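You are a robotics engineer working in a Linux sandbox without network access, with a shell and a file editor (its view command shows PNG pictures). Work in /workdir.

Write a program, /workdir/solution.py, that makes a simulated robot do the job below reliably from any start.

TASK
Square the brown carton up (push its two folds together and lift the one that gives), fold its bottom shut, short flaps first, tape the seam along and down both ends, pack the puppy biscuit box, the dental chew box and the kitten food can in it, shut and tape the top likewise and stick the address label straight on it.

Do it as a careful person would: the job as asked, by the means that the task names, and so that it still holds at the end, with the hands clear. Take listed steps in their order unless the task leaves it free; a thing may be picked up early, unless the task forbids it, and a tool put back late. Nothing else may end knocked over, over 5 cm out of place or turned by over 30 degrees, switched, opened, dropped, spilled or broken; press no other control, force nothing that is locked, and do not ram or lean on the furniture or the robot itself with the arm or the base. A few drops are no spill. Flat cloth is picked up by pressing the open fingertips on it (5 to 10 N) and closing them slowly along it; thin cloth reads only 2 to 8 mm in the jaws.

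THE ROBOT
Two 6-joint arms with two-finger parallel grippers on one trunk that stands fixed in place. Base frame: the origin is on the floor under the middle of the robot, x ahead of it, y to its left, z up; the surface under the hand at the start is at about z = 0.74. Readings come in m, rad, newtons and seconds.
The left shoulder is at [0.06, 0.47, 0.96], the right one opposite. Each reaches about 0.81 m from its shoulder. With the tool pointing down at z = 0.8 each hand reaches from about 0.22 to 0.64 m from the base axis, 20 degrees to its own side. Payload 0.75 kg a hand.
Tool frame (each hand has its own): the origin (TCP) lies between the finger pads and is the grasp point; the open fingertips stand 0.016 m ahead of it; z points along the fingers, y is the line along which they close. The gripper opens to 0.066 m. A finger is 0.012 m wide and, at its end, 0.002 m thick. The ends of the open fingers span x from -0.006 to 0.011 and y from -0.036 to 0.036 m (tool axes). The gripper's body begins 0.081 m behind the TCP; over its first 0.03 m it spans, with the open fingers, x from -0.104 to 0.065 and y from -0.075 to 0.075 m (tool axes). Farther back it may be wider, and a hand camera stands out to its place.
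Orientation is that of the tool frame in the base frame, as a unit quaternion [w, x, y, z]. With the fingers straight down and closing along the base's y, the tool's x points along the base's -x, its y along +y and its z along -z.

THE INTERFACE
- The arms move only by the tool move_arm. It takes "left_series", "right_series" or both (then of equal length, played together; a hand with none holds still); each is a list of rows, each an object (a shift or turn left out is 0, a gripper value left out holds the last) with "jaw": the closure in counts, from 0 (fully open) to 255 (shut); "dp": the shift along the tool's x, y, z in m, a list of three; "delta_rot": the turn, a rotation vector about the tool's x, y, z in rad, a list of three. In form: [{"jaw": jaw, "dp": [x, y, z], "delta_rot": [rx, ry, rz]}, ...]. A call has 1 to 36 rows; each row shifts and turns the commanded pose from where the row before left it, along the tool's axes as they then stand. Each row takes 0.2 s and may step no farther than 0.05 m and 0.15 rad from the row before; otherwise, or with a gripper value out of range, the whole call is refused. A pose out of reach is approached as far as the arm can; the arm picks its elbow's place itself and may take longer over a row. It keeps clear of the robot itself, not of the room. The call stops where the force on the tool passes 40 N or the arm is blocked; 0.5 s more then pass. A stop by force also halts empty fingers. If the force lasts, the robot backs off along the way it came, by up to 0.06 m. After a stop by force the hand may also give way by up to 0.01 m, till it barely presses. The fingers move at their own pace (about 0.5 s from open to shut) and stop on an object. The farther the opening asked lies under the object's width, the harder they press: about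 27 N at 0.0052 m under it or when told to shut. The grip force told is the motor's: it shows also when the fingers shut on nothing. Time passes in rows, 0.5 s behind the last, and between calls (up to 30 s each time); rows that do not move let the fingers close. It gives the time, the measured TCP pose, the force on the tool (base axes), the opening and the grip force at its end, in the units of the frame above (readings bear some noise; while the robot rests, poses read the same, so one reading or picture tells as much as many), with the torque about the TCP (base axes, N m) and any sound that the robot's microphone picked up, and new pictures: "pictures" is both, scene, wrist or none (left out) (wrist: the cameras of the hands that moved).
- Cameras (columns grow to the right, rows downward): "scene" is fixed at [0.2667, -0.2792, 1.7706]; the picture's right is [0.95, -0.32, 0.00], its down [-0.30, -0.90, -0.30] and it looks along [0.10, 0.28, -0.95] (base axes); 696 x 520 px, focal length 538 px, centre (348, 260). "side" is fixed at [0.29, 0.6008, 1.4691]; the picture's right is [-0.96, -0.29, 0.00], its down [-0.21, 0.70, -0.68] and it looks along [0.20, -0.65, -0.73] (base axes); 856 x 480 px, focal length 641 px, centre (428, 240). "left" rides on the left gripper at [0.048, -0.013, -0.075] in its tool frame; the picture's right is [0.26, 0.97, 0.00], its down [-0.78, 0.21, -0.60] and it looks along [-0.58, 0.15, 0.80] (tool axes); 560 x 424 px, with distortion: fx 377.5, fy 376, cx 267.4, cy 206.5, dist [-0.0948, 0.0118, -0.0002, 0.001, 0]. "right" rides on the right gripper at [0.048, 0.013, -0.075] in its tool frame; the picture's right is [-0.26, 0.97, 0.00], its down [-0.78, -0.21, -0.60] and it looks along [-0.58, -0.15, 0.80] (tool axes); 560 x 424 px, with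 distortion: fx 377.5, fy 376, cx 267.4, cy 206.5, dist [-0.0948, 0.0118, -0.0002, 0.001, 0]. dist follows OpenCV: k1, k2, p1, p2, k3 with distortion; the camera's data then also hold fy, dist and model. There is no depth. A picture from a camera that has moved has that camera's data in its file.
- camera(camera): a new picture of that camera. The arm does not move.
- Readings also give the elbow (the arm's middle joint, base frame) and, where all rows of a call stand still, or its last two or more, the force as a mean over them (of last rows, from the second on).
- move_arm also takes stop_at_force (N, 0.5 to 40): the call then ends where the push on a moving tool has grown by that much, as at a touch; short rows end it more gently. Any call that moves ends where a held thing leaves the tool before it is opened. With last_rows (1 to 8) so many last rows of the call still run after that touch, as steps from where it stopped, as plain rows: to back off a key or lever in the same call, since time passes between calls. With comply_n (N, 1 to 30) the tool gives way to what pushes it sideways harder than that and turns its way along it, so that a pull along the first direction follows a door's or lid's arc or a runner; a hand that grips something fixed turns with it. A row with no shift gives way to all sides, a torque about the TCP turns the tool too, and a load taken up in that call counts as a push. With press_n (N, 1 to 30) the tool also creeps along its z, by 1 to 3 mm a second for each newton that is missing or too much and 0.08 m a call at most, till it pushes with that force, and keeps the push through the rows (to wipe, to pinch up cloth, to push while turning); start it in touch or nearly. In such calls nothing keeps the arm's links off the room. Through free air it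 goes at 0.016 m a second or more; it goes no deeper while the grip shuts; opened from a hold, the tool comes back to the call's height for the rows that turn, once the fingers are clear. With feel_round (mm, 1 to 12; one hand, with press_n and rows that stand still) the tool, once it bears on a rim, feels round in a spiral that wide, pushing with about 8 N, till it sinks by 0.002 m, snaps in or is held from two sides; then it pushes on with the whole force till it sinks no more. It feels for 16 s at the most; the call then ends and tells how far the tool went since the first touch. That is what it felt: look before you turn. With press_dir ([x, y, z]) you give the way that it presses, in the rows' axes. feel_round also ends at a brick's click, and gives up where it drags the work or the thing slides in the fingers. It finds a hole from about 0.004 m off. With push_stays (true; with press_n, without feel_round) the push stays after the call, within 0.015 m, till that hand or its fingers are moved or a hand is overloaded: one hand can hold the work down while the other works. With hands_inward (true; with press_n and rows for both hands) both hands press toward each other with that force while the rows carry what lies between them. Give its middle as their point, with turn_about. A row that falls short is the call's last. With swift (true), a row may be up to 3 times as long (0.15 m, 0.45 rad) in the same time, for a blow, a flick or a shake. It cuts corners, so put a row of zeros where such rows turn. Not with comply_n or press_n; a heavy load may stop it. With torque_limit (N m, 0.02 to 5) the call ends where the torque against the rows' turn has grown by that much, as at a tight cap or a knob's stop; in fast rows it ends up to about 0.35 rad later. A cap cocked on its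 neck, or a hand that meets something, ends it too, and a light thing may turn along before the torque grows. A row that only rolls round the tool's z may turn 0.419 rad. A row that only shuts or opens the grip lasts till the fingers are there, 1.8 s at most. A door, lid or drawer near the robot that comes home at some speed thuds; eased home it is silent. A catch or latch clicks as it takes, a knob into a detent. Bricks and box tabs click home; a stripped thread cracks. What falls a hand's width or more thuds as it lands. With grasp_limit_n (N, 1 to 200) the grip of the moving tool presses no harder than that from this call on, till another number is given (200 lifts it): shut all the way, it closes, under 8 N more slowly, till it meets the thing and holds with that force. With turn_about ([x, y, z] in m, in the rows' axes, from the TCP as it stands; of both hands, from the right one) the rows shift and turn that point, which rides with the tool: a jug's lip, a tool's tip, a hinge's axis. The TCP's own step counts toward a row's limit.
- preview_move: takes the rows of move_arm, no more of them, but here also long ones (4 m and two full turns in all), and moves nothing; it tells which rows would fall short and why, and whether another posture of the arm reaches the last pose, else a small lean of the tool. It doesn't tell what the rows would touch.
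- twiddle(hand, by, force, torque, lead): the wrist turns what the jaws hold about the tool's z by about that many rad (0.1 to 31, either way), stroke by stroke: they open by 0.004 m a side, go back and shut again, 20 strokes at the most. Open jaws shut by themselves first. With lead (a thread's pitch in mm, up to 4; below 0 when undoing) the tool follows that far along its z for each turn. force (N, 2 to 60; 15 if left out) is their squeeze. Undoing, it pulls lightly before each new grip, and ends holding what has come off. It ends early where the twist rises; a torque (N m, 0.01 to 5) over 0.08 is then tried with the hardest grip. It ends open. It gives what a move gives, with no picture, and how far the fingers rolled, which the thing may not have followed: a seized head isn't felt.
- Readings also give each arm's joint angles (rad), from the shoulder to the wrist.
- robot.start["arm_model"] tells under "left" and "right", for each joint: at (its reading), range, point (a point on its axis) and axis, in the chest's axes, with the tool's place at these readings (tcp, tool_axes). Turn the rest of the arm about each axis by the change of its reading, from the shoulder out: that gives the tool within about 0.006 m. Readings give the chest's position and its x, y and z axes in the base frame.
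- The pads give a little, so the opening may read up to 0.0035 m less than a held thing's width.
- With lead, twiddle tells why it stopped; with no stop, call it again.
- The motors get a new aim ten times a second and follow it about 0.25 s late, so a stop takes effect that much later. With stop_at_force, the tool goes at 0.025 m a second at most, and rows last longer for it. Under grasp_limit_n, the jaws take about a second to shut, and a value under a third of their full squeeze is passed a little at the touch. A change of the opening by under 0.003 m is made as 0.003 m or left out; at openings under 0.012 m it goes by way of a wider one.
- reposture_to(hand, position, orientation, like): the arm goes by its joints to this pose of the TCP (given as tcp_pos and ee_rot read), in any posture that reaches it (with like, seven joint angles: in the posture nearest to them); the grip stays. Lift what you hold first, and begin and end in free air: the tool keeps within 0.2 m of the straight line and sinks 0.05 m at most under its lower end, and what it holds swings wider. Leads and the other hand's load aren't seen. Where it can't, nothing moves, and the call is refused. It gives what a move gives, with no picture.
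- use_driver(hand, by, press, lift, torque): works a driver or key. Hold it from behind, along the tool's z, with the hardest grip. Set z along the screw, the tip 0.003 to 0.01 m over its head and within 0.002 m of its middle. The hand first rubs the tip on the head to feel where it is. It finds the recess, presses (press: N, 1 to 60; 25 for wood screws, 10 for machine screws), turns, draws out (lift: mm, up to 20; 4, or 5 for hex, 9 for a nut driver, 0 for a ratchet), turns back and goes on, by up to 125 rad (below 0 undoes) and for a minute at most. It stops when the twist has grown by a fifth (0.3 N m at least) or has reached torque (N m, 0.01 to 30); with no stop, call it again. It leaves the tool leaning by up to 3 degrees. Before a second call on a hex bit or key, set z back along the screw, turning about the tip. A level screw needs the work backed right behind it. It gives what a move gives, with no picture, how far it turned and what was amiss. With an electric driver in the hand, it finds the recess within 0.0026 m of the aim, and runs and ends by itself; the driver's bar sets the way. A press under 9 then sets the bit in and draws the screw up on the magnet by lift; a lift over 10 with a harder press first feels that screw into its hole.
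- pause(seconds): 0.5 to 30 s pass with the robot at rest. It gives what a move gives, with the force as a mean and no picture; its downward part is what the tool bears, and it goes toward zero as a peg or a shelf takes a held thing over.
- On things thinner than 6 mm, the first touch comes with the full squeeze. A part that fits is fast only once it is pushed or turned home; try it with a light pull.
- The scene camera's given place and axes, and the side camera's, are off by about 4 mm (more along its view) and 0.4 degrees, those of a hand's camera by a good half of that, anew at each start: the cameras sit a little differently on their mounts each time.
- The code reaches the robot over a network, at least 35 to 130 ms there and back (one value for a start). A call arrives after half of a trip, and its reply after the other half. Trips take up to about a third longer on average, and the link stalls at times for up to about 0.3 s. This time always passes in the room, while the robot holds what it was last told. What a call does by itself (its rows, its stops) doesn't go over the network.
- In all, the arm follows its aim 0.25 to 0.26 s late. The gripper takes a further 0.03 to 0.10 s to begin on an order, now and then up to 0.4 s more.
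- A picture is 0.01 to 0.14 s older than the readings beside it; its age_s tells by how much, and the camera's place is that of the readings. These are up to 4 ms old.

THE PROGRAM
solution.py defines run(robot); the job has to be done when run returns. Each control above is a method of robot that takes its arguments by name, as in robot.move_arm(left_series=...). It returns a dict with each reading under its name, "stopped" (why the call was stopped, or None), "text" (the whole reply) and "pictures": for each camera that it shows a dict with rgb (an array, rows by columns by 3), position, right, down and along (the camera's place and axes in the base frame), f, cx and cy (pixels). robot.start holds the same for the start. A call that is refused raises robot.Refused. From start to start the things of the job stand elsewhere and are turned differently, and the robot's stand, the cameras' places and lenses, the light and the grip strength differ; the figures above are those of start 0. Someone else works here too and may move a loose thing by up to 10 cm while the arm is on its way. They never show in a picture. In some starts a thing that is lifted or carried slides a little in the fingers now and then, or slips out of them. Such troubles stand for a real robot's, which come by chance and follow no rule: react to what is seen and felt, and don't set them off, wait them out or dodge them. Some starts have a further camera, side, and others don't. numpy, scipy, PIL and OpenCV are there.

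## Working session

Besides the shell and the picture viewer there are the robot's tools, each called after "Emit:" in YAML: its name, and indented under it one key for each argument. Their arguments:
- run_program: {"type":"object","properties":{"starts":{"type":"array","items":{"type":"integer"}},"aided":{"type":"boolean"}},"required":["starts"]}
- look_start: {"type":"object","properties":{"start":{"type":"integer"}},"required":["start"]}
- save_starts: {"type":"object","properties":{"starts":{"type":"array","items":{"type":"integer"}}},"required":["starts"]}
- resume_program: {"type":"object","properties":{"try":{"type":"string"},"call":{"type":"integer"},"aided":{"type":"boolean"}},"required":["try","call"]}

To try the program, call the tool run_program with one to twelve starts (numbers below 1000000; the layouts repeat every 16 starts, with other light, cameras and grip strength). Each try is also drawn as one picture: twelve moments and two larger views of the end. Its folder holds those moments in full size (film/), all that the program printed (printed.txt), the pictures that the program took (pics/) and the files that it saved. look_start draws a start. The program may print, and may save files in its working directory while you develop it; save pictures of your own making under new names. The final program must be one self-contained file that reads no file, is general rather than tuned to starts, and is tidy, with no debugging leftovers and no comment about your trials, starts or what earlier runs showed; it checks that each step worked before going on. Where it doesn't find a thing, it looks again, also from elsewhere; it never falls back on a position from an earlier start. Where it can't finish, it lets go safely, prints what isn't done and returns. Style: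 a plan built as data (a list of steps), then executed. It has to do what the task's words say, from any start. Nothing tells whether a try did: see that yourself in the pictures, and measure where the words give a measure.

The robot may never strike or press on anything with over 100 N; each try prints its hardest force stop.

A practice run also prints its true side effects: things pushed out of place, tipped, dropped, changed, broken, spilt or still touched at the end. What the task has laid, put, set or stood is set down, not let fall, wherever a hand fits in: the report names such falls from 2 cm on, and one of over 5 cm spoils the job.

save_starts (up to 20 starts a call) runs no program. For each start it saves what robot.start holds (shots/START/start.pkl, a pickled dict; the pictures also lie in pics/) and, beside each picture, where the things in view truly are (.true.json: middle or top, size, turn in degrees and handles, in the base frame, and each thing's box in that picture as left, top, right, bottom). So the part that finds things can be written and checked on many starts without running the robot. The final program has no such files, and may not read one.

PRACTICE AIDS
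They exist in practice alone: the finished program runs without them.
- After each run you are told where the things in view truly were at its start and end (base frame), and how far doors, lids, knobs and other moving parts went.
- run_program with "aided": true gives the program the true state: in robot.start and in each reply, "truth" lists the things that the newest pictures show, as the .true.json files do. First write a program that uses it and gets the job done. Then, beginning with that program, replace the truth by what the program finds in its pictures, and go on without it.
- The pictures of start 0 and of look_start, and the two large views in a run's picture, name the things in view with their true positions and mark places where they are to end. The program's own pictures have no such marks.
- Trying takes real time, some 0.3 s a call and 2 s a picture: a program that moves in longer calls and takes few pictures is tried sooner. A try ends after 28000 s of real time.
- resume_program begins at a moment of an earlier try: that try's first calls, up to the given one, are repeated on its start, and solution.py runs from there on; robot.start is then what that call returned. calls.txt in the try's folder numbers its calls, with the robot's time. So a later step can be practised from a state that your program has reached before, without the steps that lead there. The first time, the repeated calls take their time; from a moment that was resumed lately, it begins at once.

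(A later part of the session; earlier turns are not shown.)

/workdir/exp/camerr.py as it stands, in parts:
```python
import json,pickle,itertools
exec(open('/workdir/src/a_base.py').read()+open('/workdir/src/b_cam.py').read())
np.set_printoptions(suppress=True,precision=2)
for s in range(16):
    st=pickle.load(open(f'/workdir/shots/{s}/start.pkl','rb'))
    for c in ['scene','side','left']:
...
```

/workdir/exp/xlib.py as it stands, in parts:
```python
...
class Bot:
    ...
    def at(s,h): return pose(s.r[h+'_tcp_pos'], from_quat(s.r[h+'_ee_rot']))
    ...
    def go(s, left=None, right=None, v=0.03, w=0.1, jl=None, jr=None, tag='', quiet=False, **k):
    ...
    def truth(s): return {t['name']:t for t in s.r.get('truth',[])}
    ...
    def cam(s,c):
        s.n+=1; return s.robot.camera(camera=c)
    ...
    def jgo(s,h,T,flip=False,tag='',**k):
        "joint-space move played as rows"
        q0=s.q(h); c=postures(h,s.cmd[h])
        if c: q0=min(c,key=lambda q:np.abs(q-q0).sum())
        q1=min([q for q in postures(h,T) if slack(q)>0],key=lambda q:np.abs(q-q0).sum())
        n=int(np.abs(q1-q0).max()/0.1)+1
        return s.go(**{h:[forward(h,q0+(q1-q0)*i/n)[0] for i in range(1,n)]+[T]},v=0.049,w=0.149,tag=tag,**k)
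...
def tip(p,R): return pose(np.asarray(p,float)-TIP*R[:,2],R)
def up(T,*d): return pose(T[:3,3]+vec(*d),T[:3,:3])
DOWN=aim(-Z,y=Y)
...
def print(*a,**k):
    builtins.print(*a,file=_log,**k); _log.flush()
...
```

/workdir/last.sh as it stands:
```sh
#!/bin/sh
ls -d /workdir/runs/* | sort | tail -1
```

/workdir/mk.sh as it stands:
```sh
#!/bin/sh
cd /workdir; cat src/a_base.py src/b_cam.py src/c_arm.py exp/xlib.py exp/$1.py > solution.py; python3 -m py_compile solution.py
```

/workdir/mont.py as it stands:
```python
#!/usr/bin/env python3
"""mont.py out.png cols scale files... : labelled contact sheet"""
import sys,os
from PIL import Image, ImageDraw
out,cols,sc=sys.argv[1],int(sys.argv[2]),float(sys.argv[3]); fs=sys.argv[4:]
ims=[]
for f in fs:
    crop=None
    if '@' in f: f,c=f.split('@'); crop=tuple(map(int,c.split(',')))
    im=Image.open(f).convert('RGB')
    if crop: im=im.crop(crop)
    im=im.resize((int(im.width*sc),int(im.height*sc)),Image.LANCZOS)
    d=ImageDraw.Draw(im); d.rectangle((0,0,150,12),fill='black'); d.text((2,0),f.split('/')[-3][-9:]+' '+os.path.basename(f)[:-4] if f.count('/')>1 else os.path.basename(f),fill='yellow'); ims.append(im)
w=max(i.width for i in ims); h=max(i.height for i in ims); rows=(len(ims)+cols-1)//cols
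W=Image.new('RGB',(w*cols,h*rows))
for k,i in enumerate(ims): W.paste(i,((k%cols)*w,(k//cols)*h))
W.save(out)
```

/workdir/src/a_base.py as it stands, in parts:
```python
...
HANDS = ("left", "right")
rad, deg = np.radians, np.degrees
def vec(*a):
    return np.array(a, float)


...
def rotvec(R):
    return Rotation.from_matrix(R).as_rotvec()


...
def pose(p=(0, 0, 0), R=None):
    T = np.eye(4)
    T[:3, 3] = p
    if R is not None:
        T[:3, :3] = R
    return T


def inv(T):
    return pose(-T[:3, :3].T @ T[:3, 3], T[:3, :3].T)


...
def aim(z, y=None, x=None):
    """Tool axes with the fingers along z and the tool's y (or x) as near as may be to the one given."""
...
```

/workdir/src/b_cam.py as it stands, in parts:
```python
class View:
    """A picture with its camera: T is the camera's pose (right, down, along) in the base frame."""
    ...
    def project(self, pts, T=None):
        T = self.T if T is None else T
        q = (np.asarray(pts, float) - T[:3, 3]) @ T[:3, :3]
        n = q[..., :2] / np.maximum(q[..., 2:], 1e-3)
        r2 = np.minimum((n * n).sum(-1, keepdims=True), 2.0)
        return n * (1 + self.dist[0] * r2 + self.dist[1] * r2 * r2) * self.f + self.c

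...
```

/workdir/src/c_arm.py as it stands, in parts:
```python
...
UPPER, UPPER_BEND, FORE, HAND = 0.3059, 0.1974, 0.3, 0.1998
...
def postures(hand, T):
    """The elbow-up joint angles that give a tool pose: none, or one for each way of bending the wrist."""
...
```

Emit:
run_program:
  starts: [0]
  aided: true

```text
start 0: the program ran to its end; ended at 22 s after 18 calls; force stops 1, the hardest at 42 N; side effects: none; picture: runs/007_start0/film.png
truly, at the start (base frame, m): brown carton middle [0.46, -0.113, 0.742], turned -90.0 degrees; puppy biscuit box middle [0.445, 0.137, 0.759], turned -86.0 degrees; brown carton inside top [0.415, -0.113, 0.828], turned -90.0 degrees; dental chew box middle [0.316, 0.192, 0.756], turned 68.0 degrees; kitten food can middle [0.369, 0.095, 0.759], turned -88.0 degrees; address label middle [0.575, 0.147, 0.815], turned -90.0 degrees; brown carton left bottom flap middle [0.37, -0.077, 0.749], turned to 0.0 degrees (shut 90.0, open 0.0); brown carton front bottom flap middle [0.366, -0.113, 0.742], turned to 0.0 degrees (shut 90.0, open 0.0); brown carton left wall middle [0.46, -0.077, 0.749], turned to 2.0 degrees (shut 90.0, open 0.0); orange ball middle [0.327, 0.301, 0.762], turned -90.0 degrees; brown carton back bottom flap middle [0.366, -0.282, 0.752], turned to 0.0 degrees (shut 90.0, open 0.0); blue ball middle [0.389, 0.301, 0.762], turned -90.0 degrees; brown carton back wall middle [0.46, -0.282, 0.752], turned to 178.0 degrees (shut 90.0, open 0.0); brown carton left top flap middle [0.55, -0.077, 0.749], turned to 0.0 degrees (shut 90.0, open 0.0); brown carton front top flap middle [0.554, -0.113, 0.742], turned to 0.0 degrees (shut 90.0, open 0.0); thumb nut middle [0.47, 0.27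, 0.747], turned -90.0 degrees
truly, at the end (base frame, m): brown carton middle [0.463, -0.105, 0.742], turned -93.0 degrees; puppy biscuit box middle [0.445, 0.137, 0.759], turned -86.0 degrees; brown carton inside top [0.419, -0.103, 0.828], turned -93.0 degrees; dental chew box middle [0.316, 0.192, 0.756], turned 68.0 degrees; kitten food can middle [0.369, 0.095, 0.759], turned -88.0 degrees; address label middle [0.575, 0.147, 0.815], turned -90.0 degrees; brown carton left wall middle [0.465, -0.07, 0.749], turned to 2.0 degrees (shut 90.0, open 0.0); brown carton right wall middle [0.454, -0.31, 0.745], turned to 2.0 degrees (shut 90.0, open 0.0); red tape gun middle [0.474, -0.515, 0.769], turned 5.0 degrees; brown carton right top flap middle [0.544, -0.314, 0.745], turned to -0.1 degrees (shut 90.0, open 0.0); brown carton left top flap middle [0.555, -0.074, 0.749], turned to 0.0 degrees (shut 90.0, open 0.0); brown carton left bottom flap middle [0.375, -0.066, 0.749], turned to 0.0 degrees (shut 90.0, open 0.0); brown carton back wall middle [0.456, -0.275, 0.752], turned to 178.0 degrees (shut 90.0, open 0.0); brown carton right bottom flap middle [0.364, -0.306, 0.745], turned to -0.0 degrees (shut 90.0, open 0.0); brown carton back top flap middle [0.549, -0.279, 0.751], turned to 0.2 degrees (shut 90.0, open 0.0); brown carton front top flap middle [0.557, -0.109, 0.742], turned to -0.0 degrees (shut 90.0, open 0.0)
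truly, parts that move: brown carton left bottom flap turns from 90 (shut) to 0 (open) degrees: 0 at the start, 0 to 0 on the way, 0 at the end; brown carton front bottom flap turns from 90 (shut) to 0 (open) degrees: 0 at the start, 0 to 0 on the way, 0 at the end; brown carton left wall turns from 90 (shut) to 0 (open) degrees: 2 at the start, 2 to 2.1 on the way, 2 at the end; brown carton back bottom flap turns from 90 (shut) to 0 (open) degrees: 0 at the start, 0 to 0.2 on the way, 0.2 at the end; brown carton back wall turns from 90 (shut) to 0 (open) degrees: 178 at the start, 178 to 178 on the way, 178 at the end; brown carton left top flap turns from 90 (shut) to 0 (open) degrees: 0 at the start, 0 to 0 on the way, 0 at the end; brown carton front top flap turns from 90 (shut) to 0 (open) degrees: 0 at the start, 0 to 0 on the way, -0 at the end; brown carton back top flap turns from 90 (shut) to 0 (open) degrees: 0 at the start, 0 to 0.2 on the way, 0.2 at the end
```

```bash
cd /workdir; R=$(./last.sh); cat $R/log.txt | cut -c1-150 | tail -n +16
```

```text
[8] push t=13.4 C[0.464, -0.104, 0.742] yaw-92.0 tilt0 bw=178 lw=2 
      l p[0.468 0.018 0.759] e[20. 15.  9.] r[-0.2 -0.6  1.2] F[0.4, 9.3, 12.1] w0.0504
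      r p[ 0.466 -0.401  0.759] e[  4. -27.   2.] r[-0.4 -0.1 -1.9] F[-4.6, -14.0, 4.9] w0.0502
[9] push t=14.7 C[0.464, -0.104, 0.742] yaw-92.0 tilt0 bw=178 lw=2 
      l p[0.468 0.018 0.759] e[26. 19. 11.] r[-0.3 -0.8  1.8] F[1.5, 9.4, 13.8] w0.0504
      r p[ 0.467 -0.401  0.759] e[  8. -39.   3.] r[-0.9 -0.1 -2.6] F[-5.6, -19.1, 7.0] w0.0502
[10] push t=15.7 C[0.465, -0.104, 0.742] yaw-92.0 tilt0 bw=178 lw=2 
      l p[0.468 0.018 0.759] e[32. 23. 13.] r[-0.4 -0.7  2.2] F[-0.2, 13.8, 15.0] w0.0504
      r p[ 0.467 -0.401  0.759] e[ 11. -42.  -0.] r[-1.1 -0.1 -2.9] F[-0.4, -20.0, 3.9] w0.0499
[11] push t=16.8 C[0.464, -0.104, 0.742] yaw-92.0 tilt0 bw=178 lw=2 
      l p[0.468 0.019 0.759] e[39. 28. 15.] r[-0.3 -1.   2.9] F[0.4, 14.9, 15.6] w0.0504
      r p[ 0.463 -0.401  0.76 ] e[ 10. -41.  -7.] r[-1.2  0.4 -2.9] F[5.6, -19.4, -2.8] w0.0494
[12] push t=18.0 C[0.464, -0.104, 0.745] yaw-92.0 tilt2 bw=178 lw=2 
      l p[0.468 0.019 0.759] e[45. 34. 17.] r[-0.2 -1.2  3.4] F[-0.7, 18.8, 19.4] w0.0504
      r p[ 0.463 -0.4    0.77 ] e[ 10. -42.  -7.] r[-1.3  0.5 -2.9] F[3.7, -19.3, -1.3] w0.0497
[13] push t=19.0 C[0.463, -0.104, 0.747] yaw-92.0 tilt2 bw=178 lw=2 
      l p[0.468 0.019 0.759] e[51. 39. 19.] r[-0.1 -1.4  3.7] F[-1.5, 23.0, 21.3] w0.0504
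      r p[ 0.462 -0.4    0.776] e[  9. -42.  -7.] r[-1.3  0.6 -2.9] F[3.1, -19.2, -2.3] w0.0497
[14] push t=20.0 C[0.463, -0.104, 0.748] yaw-93.0 tilt3 bw=178 lw=2 
      l p[0.468 0.019 0.759] e[58. 45. 21.] r[ 0.1 -1.4  4.2] F[-3.4, 25.0, 24.6] w0.0504
      r p[ 0.46 -0.4   0.78] e[  6. -42.  -9.] r[-1.4  0.9 -2.8] F[1.2, -20.3, -1.8] w0.0497
   STOP stopped in row 2 (left hand): the force on the tool passed its limit a
[15] push t=21.2 C[0.463, -0.105, 0.742] yaw-93.0 tilt0 bw=178 lw=2 
      l p[0.468 0.019 0.76 ] e[58. 44. 22.] r[ 0.1 -1.3  4.7] F[-1.6, 0.9, 0.8] w0.0499
      r p[ 0.461 -0.4    0.786] e[  7. -42.  -3.] r[-1.5  1.1 -2.8] F[-0.5, 0.1, -0.1] w0.0499
```

```bash
cd /workdir; cat > exp/e7.py <<'EOF'
def tl(a,s): return aim([0,s*math.sin(rad(a)),-math.cos(rad(a))],y=Y)
def run(robot):
    b=Bot(robot)
    RL=tl(3,-1); RR=tl(24,1); x0=0.385
    b.go(left=tip([x0,0.025,0.85],RL),right=tip([x0,-0.42,0.85],RR),jl=255,jr=255,w=0.14,tag='above',quiet=True)
    b.go(left=tip([x0,0.022,0.75],RL),right=tip([x0,-0.422,0.75],RR),v=0.02,tag='low',quiet=True)
    for h in HANDS:
        b.go(**{h:up(b.cmd[h],0,0,-0.04)},v=0.004,stop_at_force=5,tag='touch '+h)
    z={h:b.at(h)[2,3] for h in HANDS}; x={h:b.at(h)[0,3] for h in HANDS}
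    b.go(left=up(b.cmd['left'],0,-0.015,-0.001),v=0.005)
    z['right']+=0.003
    for i in range(14):
        if i>=5: z['right']+=0.005
        M=b.at('right'); lag=b.cmd['right'][1,3]-M[1,3]
        R=up(b.cmd['right'],0.8*(x['right']-M[0,3]),min(0.014,0.042-lag),0.8*(z['right']-M[2,3]))
        r=b.go(right=R,left=up(b.cmd['left'],-0.002,-0.004,-0.001) if i<5 else b.cmd['left'],v=0.005,tag='push',**({'pictures':'wrist'} if i==4 else {}))
        w=b.truth().get('brown carton left wall')
        if r['stopped'] or (w and w['now']>12): break
    b.cam('side'); b.cam('left'); b.cam('right')
EOF
./mk.sh e7
```

```text
(no output)
```

Emit:
run_program:
  starts: [0]
  aided: true

```text
start 0: the program ran to its end; ended at 26 s after 22 calls; force stops 0; side effects: wj carton left bottom is still touched; wj carton right bottom is still touched; picture: runs/008_start0/film.png
truly, at the start (base frame, m): brown carton middle [0.46, -0.113, 0.742], turned -90.0 degrees; puppy biscuit box middle [0.445, 0.137, 0.759], turned -86.0 degrees; brown carton inside top [0.415, -0.113, 0.828], turned -90.0 degrees; dental chew box middle [0.316, 0.192, 0.756], turned 68.0 degrees; kitten food can middle [0.369, 0.095, 0.759], turned -88.0 degrees; address label middle [0.575, 0.147, 0.815], turned -90.0 degrees; brown carton left bottom flap middle [0.37, -0.077, 0.749], turned to 0.0 degrees (shut 90.0, open 0.0); brown carton front bottom flap middle [0.366, -0.113, 0.742], turned to 0.0 degrees (shut 90.0, open 0.0); brown carton left wall middle [0.46, -0.077, 0.749], turned to 2.0 degrees (shut 90.0, open 0.0); orange ball middle [0.327, 0.301, 0.762], turned -90.0 degrees; brown carton back bottom flap middle [0.366, -0.282, 0.752], turned to 0.0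 degrees (shut 90.0, open 0.0); blue ball middle [0.389, 0.301, 0.762], turned -90.0 degrees; brown carton back wall middle [0.46, -0.282, 0.752], turned to 178.0 degrees (shut 90.0, open 0.0); brown carton left top flap middle [0.55, -0.077, 0.749], turned to 0.0 degrees (shut 90.0, open 0.0); brown carton front top flap middle [0.554, -0.113, 0.742], turned to 0.0 degrees (shut 90.0, open 0.0); thumb nut middle [0.47, 0.27, 0.747], turned -90.0 degrees
truly, at the end (base frame, m): brown carton middle [0.479, -0.096, 0.755], turned -95.0 degrees; puppy biscuit box middle [0.445, 0.137, 0.759], turned -86.0 degrees; brown carton inside top [0.435, -0.083, 0.841], turned -95.0 degrees; dental chew box middle [0.316, 0.192, 0.756], turned 68.0 degrees; kitten food can middle [0.369, 0.095, 0.759], turned -88.0 degrees; address label middle [0.575, 0.147, 0.815], turned -90.0 degrees; brown carton left bottom flap middle [0.392, -0.054, 0.757], turned to 0.5 degrees (shut 90.0, open 0.0); brown carton right bottom flap middle [0.373, -0.292, 0.781], turned to 0.9 degrees (shut 90.0, open 0.0); brown carton left wall middle [0.482, -0.061, 0.758], turned to 2.0 degrees (shut 90.0, open 0.0); brown carton front bottom flap middle [0.386, -0.089, 0.755], turned to -0.2 degrees (shut 90.0, open 0.0); brown carton back bottom flap middle [0.372, -0.256, 0.784], turned to -0.6 degrees (shut 90.0, open 0.0); brown carton back wall middle [0.466, -0.264, 0.784], turned to 178.0 degrees (shut 90.0, open 0.0); red tape gun middle [0.474, -0.515, 0.769], turned 5.0 degrees; brown carton left top flap middle [0.572, -0.068, 0.758], turned to 0.0 degrees (shut 90.0, open 0.0); brown carton front top flap middle [0.573, -0.104, 0.755], turned to 0.0 degrees (shut 90.0, open 0.0); brown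 carton back top flap middle [0.559, -0.271, 0.784], turned to 0.0 degrees (shut 90.0, open 0.0)
truly, parts that move: brown carton left bottom flap turns from 90 (shut) to 0 (open) degrees: 0 at the start, 0 to 0.5 on the way, 0.5 at the end; brown carton front bottom flap turns from 90 (shut) to 0 (open) degrees: 0 at the start, -0.2 to 0 on the way, -0.2 at the end; brown carton left wall turns from 90 (shut) to 0 (open) degrees: 2 at the start, 2 to 2 on the way, 2 at the end; brown carton back bottom flap turns from 90 (shut) to 0 (open) degrees: 0 at the start, -0.6 to 0.2 on the way, -0.6 at the end; brown carton back wall turns from 90 (shut) to 0 (open) degrees: 178 at the start, 178 to 178 on the way, 178 at the end; brown carton left top flap turns from 90 (shut) to 0 (open) degrees: 0 at the start, 0 to 0 on the way, 0 at the end; brown carton front top flap turns from 90 (shut) to 0 (open) degrees: 0 at the start, 0 to 0 on the way, 0 at the end; brown carton back top flap turns from 90 (shut) to 0 (open) degrees: 0 at the start, 0 to 0 on the way, 0 at the end
```

```bash
cd /workdir; R=$(./last.sh); cat $R/log.txt | cut -c1-150 | tail -n +9;  ./mont.py v/m.png 3 0.8 $(ls $R/pics/0*.png | grep -v 000_ | grep -v side)
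```

```text
[6] push t=11.2 C[0.46, -0.113, 0.742] yaw-90.0 tilt0 bw=178 lw=2 
      l p[0.389 0.006 0.755] e[6. 2. 4.] r[-0.2 -0.4  0.5] F[-2.4, 4.7, 1.0] w0.0
      r p[ 0.387 -0.408  0.755] e[ 2.  6. -2.] r[ 1.1 -0.2 -0. ] F[0.4, -1.1, -1.4] w0.0
[7] push t=12.4 C[0.461, -0.112, 0.742] yaw-90.0 tilt0 bw=178 lw=2 
      l p[0.39  0.006 0.755] e[9. 6. 5.] r[ 0.1 -0.4  0.6] F[-4.6, 9.1, 5.3] w0.0
      r p[ 0.389 -0.404  0.755] e[ 5. -4. -4.] r[ 0.6 -0.2 -1.1] F[2.0, -6.0, -3.3] w0.0
[8] push t=13.6 C[0.463, -0.111, 0.742] yaw-90.0 tilt0 bw=178 lw=2 
      l p[0.392 0.007 0.755] e[13. 12.  6.] r[ 0.9 -0.3  0.9] F[-6.5, 15.5, 9.0] w0.0
      r p[ 0.389 -0.403  0.756] e[  7. -16.  -5.] r[ 0.  -0.7 -2.4] F[2.6, -13.7, -2.7] w0.0
[9] push t=14.8 C[0.468, -0.107, 0.742] yaw-91.0 tilt0 bw=178 lw=2 
      l p[0.399 0.012 0.755] e[22. 20.  7.] r[ 1.4 -0.5  1.8] F[-6.1, 21.1, 11.7] w0.0
      r p[ 0.389 -0.398  0.756] e[ 10. -26.  -6.] r[-0.4 -0.8 -3.5] F[2.0, -19.7, -3.1] w0.0
[10] push t=16.1 C[0.474, -0.104, 0.742] yaw-92.0 tilt0 bw=178 lw=2 
      l p[0.407 0.017 0.755] e[32. 29.  8.] r[ 2.  -0.7  2.7] F[-5.3, 23.1, 13.1] w0.0
      r p[ 0.39  -0.393  0.757] e[ 13. -34.  -6.] r[-0.8 -1.  -4.2] F[1.4, -24.6, -3.0] w0.0
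[11] push t=17.1 C[0.476, -0.101, 0.744] yaw-93.0 tilt1 bw=178 lw=2 
      l p[0.41  0.02  0.755] e[35. 33.  8.] r[ 2.2 -0.8  2.9] F[-4.9, 26.0, 14.4] w0.0
      r p[ 0.389 -0.39   0.762] e[ 15. -39.  -5.] r[-1.  -1.  -5.1] F[1.3, -26.9, -2.1] w0.0
[12] push t=18.1 C[0.477, -0.1, 0.745] yaw-93.0 tilt1 bw=178 lw=2 
      l p[0.413 0.023 0.755] e[38. 35.  8.] r[ 2.4 -0.9  3.2] F[-4.6, 25.5, 14.5] w0.0
      r p[ 0.387 -0.387  0.766] e[ 15. -39.  -6.] r[-0.9 -1.1 -5.3] F[1.0, -28.2, -1.3] w0.0
[13] push t=19.1 C[0.478, -0.098, 0.746] yaw-93.0 tilt2 bw=178 lw=2 
      l p[0.415 0.024 0.755] e[40. 36.  8.] r[ 2.4 -0.9  3.5] F[-4.8, 25.4, 14.6] w0.0
      r p[ 0.388 -0.385  0.77 ] e[ 17. -40.  -7.] r[-1.2 -1.3 -5.7] F[1.3, -28.2, -2.6] w0.0
[14] push t=20.2 C[0.479, -0.098, 0.748] yaw-94.0 tilt3 bw=178 lw=2 
      l p[0.416 0.025 0.755] e[41. 37.  8.] r[ 2.5 -0.9  3.5] F[-4.4, 24.9, 14.9] w0.0
      r p[ 0.388 -0.384  0.777] e[ 18. -41.  -6.] r[-1.2 -1.5 -5.7] F[0.7, -28.0, -2.8] w0.0
[15] push t=21.2 C[0.479, -0.098, 0.749] yaw-94.0 tilt4 bw=178 lw=2 
      l p[0.416 0.026 0.755] e[41. 38.  8.] r[ 2.5 -0.9  3.6] F[-5.1, 25.5, 15.0] w0.0
      r p[ 0.386 -0.383  0.781] e[ 18. -41.  -7.] r[-1.2 -1.5 -5.6] F[-0.5, -28.5, -2.9] w0.0
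[16] push t=22.2 C[0.479, -0.097, 0.751] yaw-94.0 tilt4 bw=178 lw=2 
      l p[0.417 0.026 0.755] e[42. 39.  8.] r[ 2.7 -0.9  3.6] F[-3.7, 25.0, 15.4] w0.0
      r p[ 0.386 -0.382  0.786] e[ 17. -41.  -7.] r[-1.2 -1.4 -5.5] F[-0.8, -29.0, -0.4] w0.0
[17] push t=23.2 C[0.479, -0.097, 0.752] yaw-94.0 tilt5 bw=178 lw=2 
      l p[0.417 0.027 0.755] e[42. 39.  8.] r[ 2.7 -0.9  3.6] F[-4.3, 26.6, 16.1] w0.0
      r p[ 0.384 -0.381  0.792] e[ 16. -41.  -7.] r[-1.4 -1.2 -5.3] F[-1.2, -28.3, -1.3] w0.0
[18] push t=24.3 C[0.479, -0.097, 0.753] yaw-95.0 tilt6 bw=178 lw=2 
      l p[0.418 0.027 0.755] e[43. 39.  8.] r[ 2.8 -0.9  3.7] F[-4.2, 26.7, 15.6] w0.0
      r p[ 0.383 -0.381  0.795] e[ 13. -42.  -8.] r[-1.4 -0.8 -5.5] F[-2.6, -28.9, -0.6] w0.0
[19] push t=25.4 C[0.479, -0.096, 0.755] yaw-95.0 tilt6 bw=178 lw=2 
      l p[0.418 0.028 0.755] e[43. 40.  8.] r[ 2.8 -0.9  3.7] F[-3.5, 26.7, 15.6] w0.0
      r p[ 0.383 -0.38   0.8  ] e[ 10. -41.  -9.] r[-1.3 -0.5 -5. ] F[-2.9, -28.1, -0.1] w0.0
```

View /workdir/v/m.png

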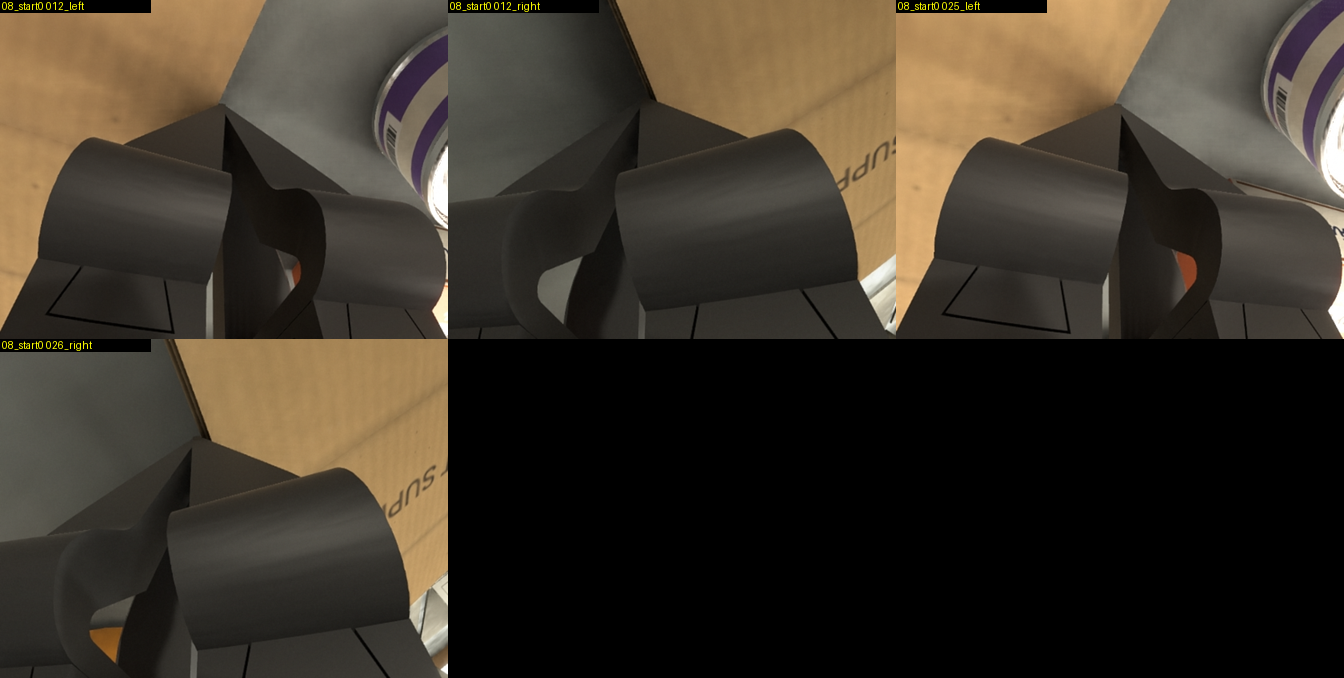

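```bash
cd /workdir; cat > exp/e8.py <<'EOF'
def run(robot):
    b=Bot(robot)
    a=rad(45); RR=aim([math.cos(a),0,-math.sin(a)],x=-Y); y0=-0.2
    print(postures('right',tip([0.3,y0,0.75],RR)))
    RL=aim([0,-0.3,-1],x=Y)
    b.go(left=up(b.cmd['left'],0.1,0.05,-0.05),jl=255,quiet=True)
    b.jgo('right',tip([0.305,y0,0.83],RR),jr=255,quiet=True)
    b.go(right=tip([0.305,y0,0.752],RR),v=0.02,tag='low')
    b.go(right=up(b.cmd['right'],0,0,-0.04),v=0.004,stop_at_force=4,tag='touch')
    z=b.at('right')[2,3]+0.006
    for i in range(3): b.go(right=up(b.cmd['right'],0.002,0,z-b.at('right')[2,3]),tag='lift')
    b.cam('right')
    for i in range(3): b.go(right=up(b.cmd['right'],0.01,0,0.7*(z-b.at('right')[2,3])),v=0.005,tag='in')
    b.cam('right')
    b.go(right=up(b.cmd['right'],0.015,0,-0.004),v=0.005,tag='in')
    b.go(right=up(b.cmd['right'],0.015,0,0),v=0.005,tag='in')
    b.cam('right'); b.cam('side')
    for j in (200,128,60,0):
        d=0.033*55/255
        b.go(right=up(b.cmd['right'],d*0.707,0,d*0.707),jr=j,v=0.003,tag='open')
    b.cam('right'); b.cam('side')
EOF
./mk.sh e8
```

```text
(no output)
```

Emit:
run_program:
  starts: [0]
  aided: true

```text
start 0: the program ran to its end; ended at 22 s after 22 calls; force stops 0; side effects: none; picture: runs/009_start0/film.png
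truly, at the start (base frame, m): brown carton middle [0.46, -0.113, 0.742], turned -90.0 degrees; puppy biscuit box middle [0.445, 0.137, 0.759], turned -86.0 degrees; brown carton inside top [0.415, -0.113, 0.828], turned -90.0 degrees; dental chew box middle [0.316, 0.192, 0.756], turned 68.0 degrees; kitten food can middle [0.369, 0.095, 0.759], turned -88.0 degrees; address label middle [0.575, 0.147, 0.815], turned -90.0 degrees; brown carton left bottom flap middle [0.37, -0.077, 0.749], turned to 0.0 degrees (shut 90.0, open 0.0); brown carton front bottom flap middle [0.366, -0.113, 0.742], turned to 0.0 degrees (shut 90.0, open 0.0); brown carton left wall middle [0.46, -0.077, 0.749], turned to 2.0 degrees (shut 90.0, open 0.0); orange ball middle [0.327, 0.301, 0.762], turned -90.0 degrees; brown carton back bottom flap middle [0.366, -0.282, 0.752], turned to 0.0 degrees (shut 90.0, open 0.0); blue ball middle [0.389, 0.301, 0.762], turned -90.0 degrees; brown carton back wall middle [0.46, -0.282, 0.752], turned to 178.0 degrees (shut 90.0, open 0.0); brown carton left top flap middle [0.55, -0.077, 0.749], turned to 0.0 degrees (shut 90.0, open 0.0); brown carton front top flap middle [0.554, -0.113, 0.742], turned to 0.0 degrees (shut 90.0, open 0.0); thumb nut middle [0.47, 0.27, 0.747], turned -90.0 degrees
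truly, at the end (base frame, m): brown carton middle [0.46, -0.113, 0.742], turned -90.0 degrees; puppy biscuit box middle [0.445, 0.137, 0.759], turned -86.0 degrees; brown carton inside top [0.415, -0.113, 0.828], turned -90.0 degrees; dental chew box middle [0.316, 0.192, 0.756], turned 68.0 degrees; kitten food can middle [0.369, 0.095, 0.759], turned -88.0 degrees; address label middle [0.575, 0.147, 0.815], turned -90.0 degrees; brown carton back bottom flap middle [0.366, -0.282, 0.752], turned to 0.0 degrees (shut 90.0, open 0.0); brown carton front bottom flap middle [0.366, -0.113, 0.742], turned to 0.0 degrees (shut 90.0, open 0.0); brown carton back wall middle [0.46, -0.282, 0.752], turned to 178.0 degrees (shut 90.0, open 0.0); brown carton left bottom flap middle [0.37, -0.077, 0.749], turned to 0.0 degrees (shut 90.0, open 0.0); brown carton left wall middle [0.46, -0.077, 0.749], turned to 2.0 degrees (shut 90.0, open 0.0); brown carton back top flap middle [0.554, -0.282, 0.752], turned to 0.0 degrees (shut 90.0, open 0.0); brown carton front top flap middle [0.554, -0.113, 0.742], turned to 0.0 degrees (shut 90.0, open 0.0); brown carton left top flap middle [0.55, -0.077, 0.749], turned to 0.0 degrees (shut 90.0, open 0.0); blue ball middle [0.389, 0.301, 0.762], turned -90.0 degrees; thumb nut middle [0.47, 0.27, 0.747], turned -90.0 degrees
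truly, parts that move: brown carton left bottom flap turns from 90 (shut) to 0 (open) degrees: 0 at the start, 0 to 0 on the way, 0 at the end; brown carton front bottom flap turns from 90 (shut) to 0 (open) degrees: 0 at the start, 0 to 0 on the way, 0 at the end; brown carton left wall turns from 90 (shut) to 0 (open) degrees: 2 at the start, 2 to 2 on the way, 2 at the end; brown carton back bottom flap turns from 90 (shut) to 0 (open) degrees: 0 at the start, 0 to 0 on the way, 0 at the end; brown carton back wall turns from 90 (shut) to 0 (open) degrees: 178 at the start, 178 to 178 on the way, 178 at the end; brown carton left top flap turns from 90 (shut) to 0 (open) degrees: 0 at the start, 0 to 0 on the way, 0 at the end; brown carton front top flap turns from 90 (shut) to 0 (open) degrees: 0 at the start, 0 to 0 on the way, 0 at the end; brown carton back top flap turns from 90 (shut) to 0 (open) degrees: 0 at the start, 0 to 0 on the way, 0 at the end
```

```bash
cd /workdir; R=$(./last.sh); cat $R/log.txt | cut -c1-150 ;  ./mont.py v/m.png 3 0.6 $(ls $R/pics/0*.png | grep -v 000_ )
```

```text
[array([ 1.258,  0.518,  2.343, -1.591,  0.738,  1.168]), array([ 1.258,  0.518,  2.343,  1.551, -0.738, -1.973])]
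[3] low t=6.3 C[0.46, -0.113, 0.742] yaw-90.0 tilt0 bw=178 lw=2 
      r p[ 0.298 -0.197  0.823] e[ 4.  3. 59.] r[ 0.8 -0.3 -0.5] F[-0.8, 0.6, 2.7] w0.0
[4] touch t=7.1 C[0.46, -0.113, 0.742] yaw-90.0 tilt0 bw=178 lw=2 
      r p[ 0.298 -0.197  0.822] e[ 4.  3. 99.] r[ 0.8 -0.3 -0.5] F[0.3, -0.6, 1.0] w0.0
[5] lift t=7.9 C[0.46, -0.113, 0.742] yaw-90.0 tilt0 bw=178 lw=2 
      r p[ 0.297 -0.198  0.822] e[ 1.  2. 92.] r[ 0.1 -0.1 -0.1] F[-0.7, 2.1, -2.8] w0.0
[6] lift t=9.0 C[0.46, -0.113, 0.742] yaw-90.0 tilt0 bw=178 lw=2 
      r p[ 0.297 -0.199  0.828] e[-0.  2. 91.] r[-0.   0.1  0.1] F[0.1, 0.4, -2.3] w0.0
[7] lift t=9.8 C[0.46, -0.113, 0.742] yaw-90.0 tilt0 bw=178 lw=2 
      r p[ 0.299 -0.2    0.828] e[-0. -0. 90.] r[-0.5  0.1 -0.1] F[0.2, -0.7, -2.2] w0.0
[9] in t=11.1 C[0.46, -0.113, 0.742] yaw-90.0 tilt0 bw=178 lw=2 
      r p[ 0.308 -0.202  0.828] e[-2. -2. 91.] r[-0.4  0.3 -0.3] F[-0.2, -0.4, -2.4] w0.0
[10] in t=12.3 C[0.46, -0.113, 0.742] yaw-90.0 tilt0 bw=178 lw=2 
      r p[ 0.318 -0.2    0.831] e[-1. -0. 94.] r[ 0.2 -0.  -0.3] F[-1.1, -1.2, 0.6] w0.0
[11] in t=13.6 C[0.46, -0.113, 0.742] yaw-90.0 tilt0 bw=178 lw=2 
      r p[ 0.329 -0.2    0.831] e[-1.  0. 95.] r[ 0.6 -0.  -0.3] F[-1.5, -1.7, 0.6] w0.0
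[13] in t=15.1 C[0.46, -0.113, 0.742] yaw-90.0 tilt0 bw=178 lw=2 
      r p[ 0.344 -0.2    0.828] e[-1. -0. 96.] r[ 0.5 -0.  -0.4] F[-1.3, -2.5, 1.5] w0.0
[14] in t=16.3 C[0.46, -0.113, 0.742] yaw-90.0 tilt0 bw=178 lw=2 
      r p[ 0.358 -0.2    0.828] e[-2. -0. 96.] r[ 0.6 -0.  -0.3] F[-1.7, -1.4, 0.9] w0.0
[17] open t=17.8 C[0.46, -0.113, 0.742] yaw-90.0 tilt0 bw=178 lw=2 
      r p[ 0.363 -0.201  0.829] e[-2. -1. 92.] r[ 0.2  0.  -0.2] F[-1.6, -1.1, 0.9] w0.0139
[18] open t=19.0 C[0.46, -0.113, 0.742] yaw-90.0 tilt0 bw=178 lw=2 
      r p[ 0.367 -0.201  0.83 ] e[-3. -1. 88.] r[-0.5  0.3 -0. ] F[-1.2, -0.1, -2.5] w0.0331
[19] open t=20.3 C[0.46, -0.113, 0.742] yaw-90.0 tilt0 bw=178 lw=2 
      r p[ 0.372 -0.201  0.834] e[-3. -1. 88.] r[-0.4  0.3  0. ] F[-0.2, -0.6, -1.5] w0.0499
[20] open t=21.5 C[0.46, -0.113, 0.742] yaw-90.0 tilt0 bw=178 lw=2 
      r p[ 0.377 -0.201  0.839] e[-3. -1. 87.] r[-0.3  0.5 -0. ] F[-0.9, 0.5, -3.1] w0.066
```

View /workdir/v/m.png

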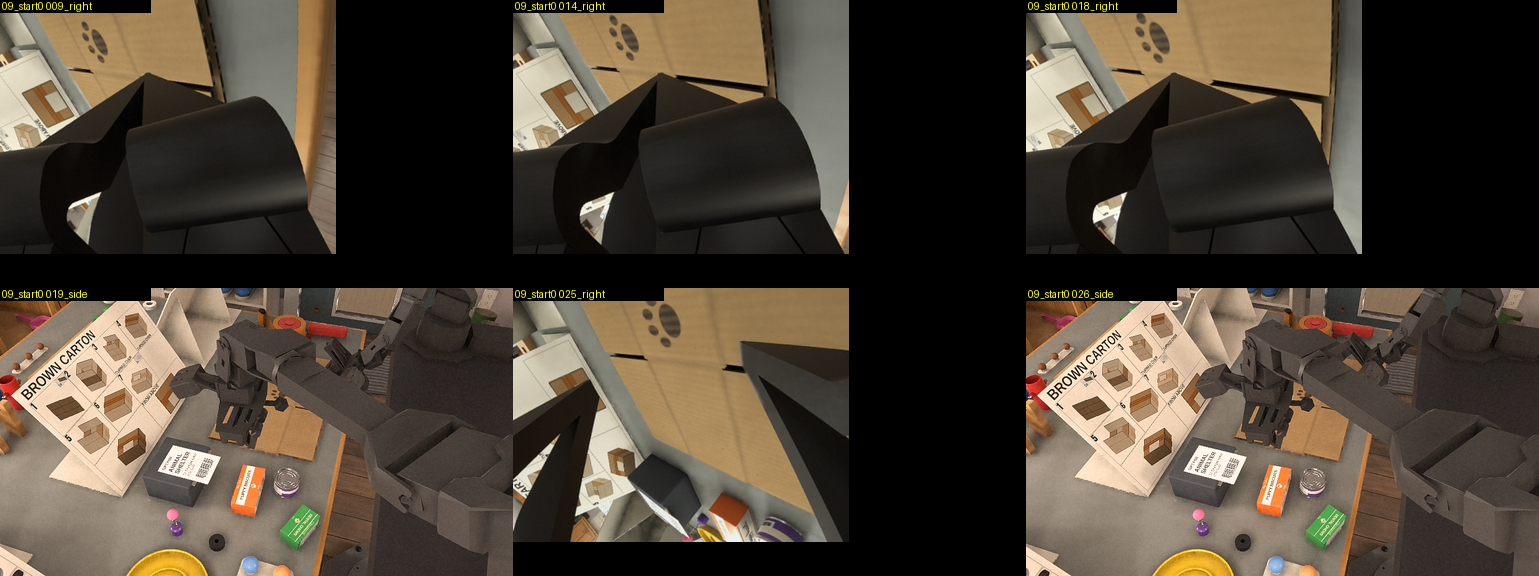

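```bash
cd /workdir; cat >> exp/xlib.py <<'EOF'
def preview(b,h,Ts):
    rows=[]; prev=b.cmd[h]
    for T in Ts:
        D=inv(prev)@T; prev=T; rows.append({'dp':D[:3,3].tolist(),'delta_rot':rotvec(D[:3,:3]).tolist()})
    return b.robot.preview_move(**{h+'_series':rows})
EOF
cat > exp/e9.py <<'EOF'
def run(robot):
    b=Bot(robot)
    a=rad(45); RR=aim([math.cos(a),0,-math.sin(a)],x=-Y); y0=-0.2
    r=preview(b,'right',[tip([0.305,y0,0.9],RR),tip([0.305,y0,0.75],RR)]); print({k:v for k,v in r.items()})
    for name,R in (('45 x=-Y',RR),('45 y=Y',aim([1,0,-1],y=Y)),('0 y=Y',aim([1,0,0],y=Y)),('down',DOWN),('+y',aim([0,1,0],x=-Z))):
      for y in (-0.15,-0.3):
        for wx in (0.1,0.15,0.2,0.23,0.26,0.3):
            W=lambda z: pose(vec(wx,y,z)+HAND*R[:,2],R)
            r=preview(b,'right',[W(1.1),W(0.74)])
            import re
            print(name,y,wx,re.sub(r'\s+',' ',r['text'])[:150])
EOF
./mk.sh e9
```

```text
(no output)
```

Emit:
run_program:
  starts: [0]

```text
start 0: the program ran to its end; ended at 7 s after 61 calls; force stops 0; side effects: none; picture: runs/010_start0/film.png
truly, at the start (base frame, m): brown carton middle [0.46, -0.113, 0.742], turned -90.0 degrees; puppy biscuit box middle [0.445, 0.137, 0.759], turned -86.0 degrees; brown carton inside top [0.415, -0.113, 0.828], turned -90.0 degrees; dental chew box middle [0.316, 0.192, 0.756], turned 68.0 degrees; kitten food can middle [0.369, 0.095, 0.759], turned -88.0 degrees; address label middle [0.575, 0.147, 0.815], turned -90.0 degrees; brown carton left bottom flap middle [0.37, -0.077, 0.749], turned to 0.0 degrees (shut 90.0, open 0.0); brown carton front bottom flap middle [0.366, -0.113, 0.742], turned to 0.0 degrees (shut 90.0, open 0.0); brown carton left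 wall middle [0.46, -0.077, 0.749], turned to 2.0 degrees (shut 90.0, open 0.0); orange ball middle [0.327, 0.301, 0.762], turned -90.0 degrees; brown carton back bottom flap middle [0.366, -0.282, 0.752], turned to 0.0 degrees (shut 90.0, open 0.0); blue ball middle [0.389, 0.301, 0.762], turned -90.0 degrees; brown carton back wall middle [0.46, -0.282, 0.752], turned to 178.0 degrees (shut 90.0, open 0.0); brown carton left top flap middle [0.55, -0.077, 0.749], turned to 0.0 degrees (shut 90.0, open 0.0); brown carton front top flap middle [0.554, -0.113, 0.742], turned to 0.0 degrees (shut 90.0, open 0.0); thumb nut middle [0.47, 0.27, 0.747], turned -90.0 degrees
truly, at the end (base frame, m): brown carton middle [0.46, -0.113, 0.742], turned -90.0 degrees; puppy biscuit box middle [0.445, 0.137, 0.759], turned -86.0 degrees; brown carton inside top [0.415, -0.113, 0.828], turned -90.0 degrees; dental chew box middle [0.316, 0.192, 0.756], turned 68.0 degrees; kitten food can middle [0.369, 0.095, 0.759], turned -88.0 degrees; address label middle [0.575, 0.147, 0.815], turned -90.0 degrees; brown carton left bottom flap middle [0.37, -0.077, 0.749], turned to 0.0 degrees (shut 90.0, open 0.0); brown carton front bottom flap middle [0.366, -0.113, 0.742], turned to 0.0 degrees (shut 90.0, open 0.0); brown carton left wall middle [0.46, -0.077, 0.749], turned to 2.0 degrees (shut 90.0, open 0.0); brown carton back bottom flap middle [0.366, -0.282, 0.752], turned to 0.0 degrees (shut 90.0, open 0.0); orange ball middle [0.327, 0.301, 0.762], turned -90.0 degrees; blue ball middle [0.389, 0.301, 0.762], turned -90.0 degrees; brown carton back wall middle [0.46, -0.282, 0.752], turned to 178.0 degrees (shut 90.0, open 0.0); brown carton left top flap middle [0.55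, -0.077, 0.749], turned to 0.0 degrees (shut 90.0, open 0.0); brown carton front top flap middle [0.554, -0.113, 0.742], turned to 0.0 degrees (shut 90.0, open 0.0); thumb nut middle [0.47, 0.27, 0.747], turned -90.0 degrees
truly, parts that move: brown carton left bottom flap turns from 90 (shut) to 0 (open) degrees: 0 at the start, 0 to 0 on the way, 0 at the end; brown carton front bottom flap turns from 90 (shut) to 0 (open) degrees: 0 at the start, 0 to 0 on the way, 0 at the end; brown carton left wall turns from 90 (shut) to 0 (open) degrees: 2 at the start, 2 to 2 on the way, 2 at the end; brown carton back bottom flap turns from 90 (shut) to 0 (open) degrees: 0 at the start, 0 to 0 on the way, 0 at the end; brown carton back wall turns from 90 (shut) to 0 (open) degrees: 178 at the start, 178 to 178 on the way, 178 at the end; brown carton left top flap turns from 90 (shut) to 0 (open) degrees: 0 at the start, 0 to 0 on the way, 0 at the end; brown carton front top flap turns from 90 (shut) to 0 (open) degrees: 0 at the start, 0 to 0 on the way, 0 at the end
```

```bash
cd /workdir; R=$(./last.sh); head -1 $R/log.txt | cut -c1-1500; tail -n +2 $R/log.txt | head -8 | cut -c1-200
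```

```text
{'stopped': None, 'text': "right hand would fall short: row 2 (row 2: the arm would meet the robot's body; short by 0.055 m and 0.0 rad; no clear posture reaches the last pose from here; it does with the tool turned by [-0.122, 0.192, -0.122] rad about the base axes)", 'right hand would fall short': "row 2 (row 2: the arm would meet the robot's body; short by 0.055 m and 0.0 rad; no clear posture reaches the last pose from here; it does with the tool turned by [-0.122, 0.192, -0.122] rad about the base axes)", 'pictures': {}}
45 x=-Y -0.15 0.1 right hand would fall short: row 2 (row 2: the arm would meet the robot's body; short by 0.245 m and 0.0 rad; no clear posture reaches the last pose f
45 x=-Y -0.15 0.15 right hand would fall short: row 2 (row 2: the arm would meet the robot's body; short by 0.217 m and 0.0 rad; no clear posture reaches the last pose f
45 x=-Y -0.15 0.2 right hand would fall short: row 2 (row 2: the arm would meet the robot's body; short by 0.061 m and 0.0 rad; no clear posture reaches the last pose f
45 x=-Y -0.15 0.23 every row is in reach
45 x=-Y -0.15 0.26 every row is in reach
45 x=-Y -0.15 0.3 every row is in reach
45 x=-Y -0.3 0.1 right hand would fall short: row 2 (row 2: the arm would meet the robot's body; short by 0.248 m and 0.0 rad; no clear posture reaches the last pose f
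45 x=-Y -0.3 0.15 right hand would fall short: row 2 (row 2: the arm would meet the robot's body; short by 0.22 m and 0.0 rad; no clear posture reaches the last pose fr
```

```bash
cd /workdir; R=$(./last.sh); python3 - <<EOF
import re
o={}
for l in open('$R/log.txt').read().split('\n')[1:]:
    m=re.match(r'(.*) (-0\.\d+) (0\.\d+) (.*)',l[:30]+'|'+l[30:]) 
    m=re.match(r'(.*?) (-0\.\d+) (0\.\d+) (right|every)(.*)',l)
    if not m: continue
    s=re.search(r'short by ([\d.]+)',l)
    o.setdefault((m[1],m[2]),[]).append(f"{m[3]}:{(0.74+float(s[1])) if s else 0:.3f}"+('(r1)' if 'row 1' in l else ''))
for k,v in o.items(): print(k,v)
EOF
python3 - <<'EOF'
exec(open('/workdir/src/a_base.py').read()+open('/workdir/src/b_cam.py').read())
import pickle
# orthographic table views
from PIL import Image
ims=[]
for s in (4,3):
    v=View(pickle.load(open(f'/workdir/shots/{s}/start.pkl','rb'))['pictures']['scene'])
    xs=np.arange(0.85,0.1,-0.002); ys=np.arange(0.45,-0.75,-0.002)
    P=np.stack([*np.meshgrid(xs,ys,indexing='ij'),np.full((len(xs),len(ys)),0.74)],-1)
    px=v.project(P).astype(np.float32); im=cv2.remap(v.rgb,px[...,0],px[...,1],cv2.INTER_LINEAR)
    for x in np.arange(0.2,0.85,0.1): r=int((0.85-x)/0.002); im[r,::4]=(0,255,255); cv2.putText(im,f'{x:.1f}',(2,r),0,0.35,(0,255,255))
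    for y in np.arange(-0.7,0.45,0.1): c=int((0.45-y)/0.002); im[::4,c]=(0,255,255); cv2.putText(im,f'{y:.1f}',(c,10),0,0.35,(0,255,255))
    ims.append(im)
Image.fromarray(np.hstack(ims)).save('/workdir/v/m.png')
EOF
```

```text
('45 x=-Y', '-0.15') ['0.1:0.985', '0.15:0.957', '0.2:0.801', '0.23:0.000', '0.26:0.000', '0.3:0.000']
('45 x=-Y', '-0.3') ['0.1:0.988', '0.15:0.960', '0.2:0.000', '0.23:0.000', '0.26:0.000', '0.3:0.000']
('45 y=Y', '-0.15') ['0.1:0.962', '0.15:0.905', '0.2:0.814', '0.23:0.000', '0.26:0.000', '0.3:0.000']
('45 y=Y', '-0.3') ['0.1:0.966', '0.15:0.910', '0.2:0.888', '0.23:0.871', '0.26:0.842', '0.3:0.797']
('0 y=Y', '-0.15') ['0.1:0.867', '0.15:0.857', '0.2:0.765', '0.23:0.000', '0.26:0.000', '0.3:0.000']
('0 y=Y', '-0.3') ['0.1:0.925', '0.15:0.914', '0.2:0.898', '0.23:0.882', '0.26:0.864', '0.3:0.828']
('down', '-0.15') ['0.1:1.049', '0.15:1.049', '0.2:0.987', '0.23:0.959', '0.26:0.000', '0.3:0.000']
('down', '-0.3') ['0.1:1.053', '0.15:1.052', '0.2:0.991', '0.23:0.963', '0.26:0.000', '0.3:0.000']
('+y', '-0.15') ['0.1:0.790(r1)', '0.15:0.894', '0.2:0.855', '0.23:0.853', '0.26:0.000', '0.3:0.000']
('+y', '-0.3') ['0.1:0.806(r1)', '0.15:0.931', '0.2:0.900', '0.23:0.882', '0.26:0.853', '0.3:0.798']
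```

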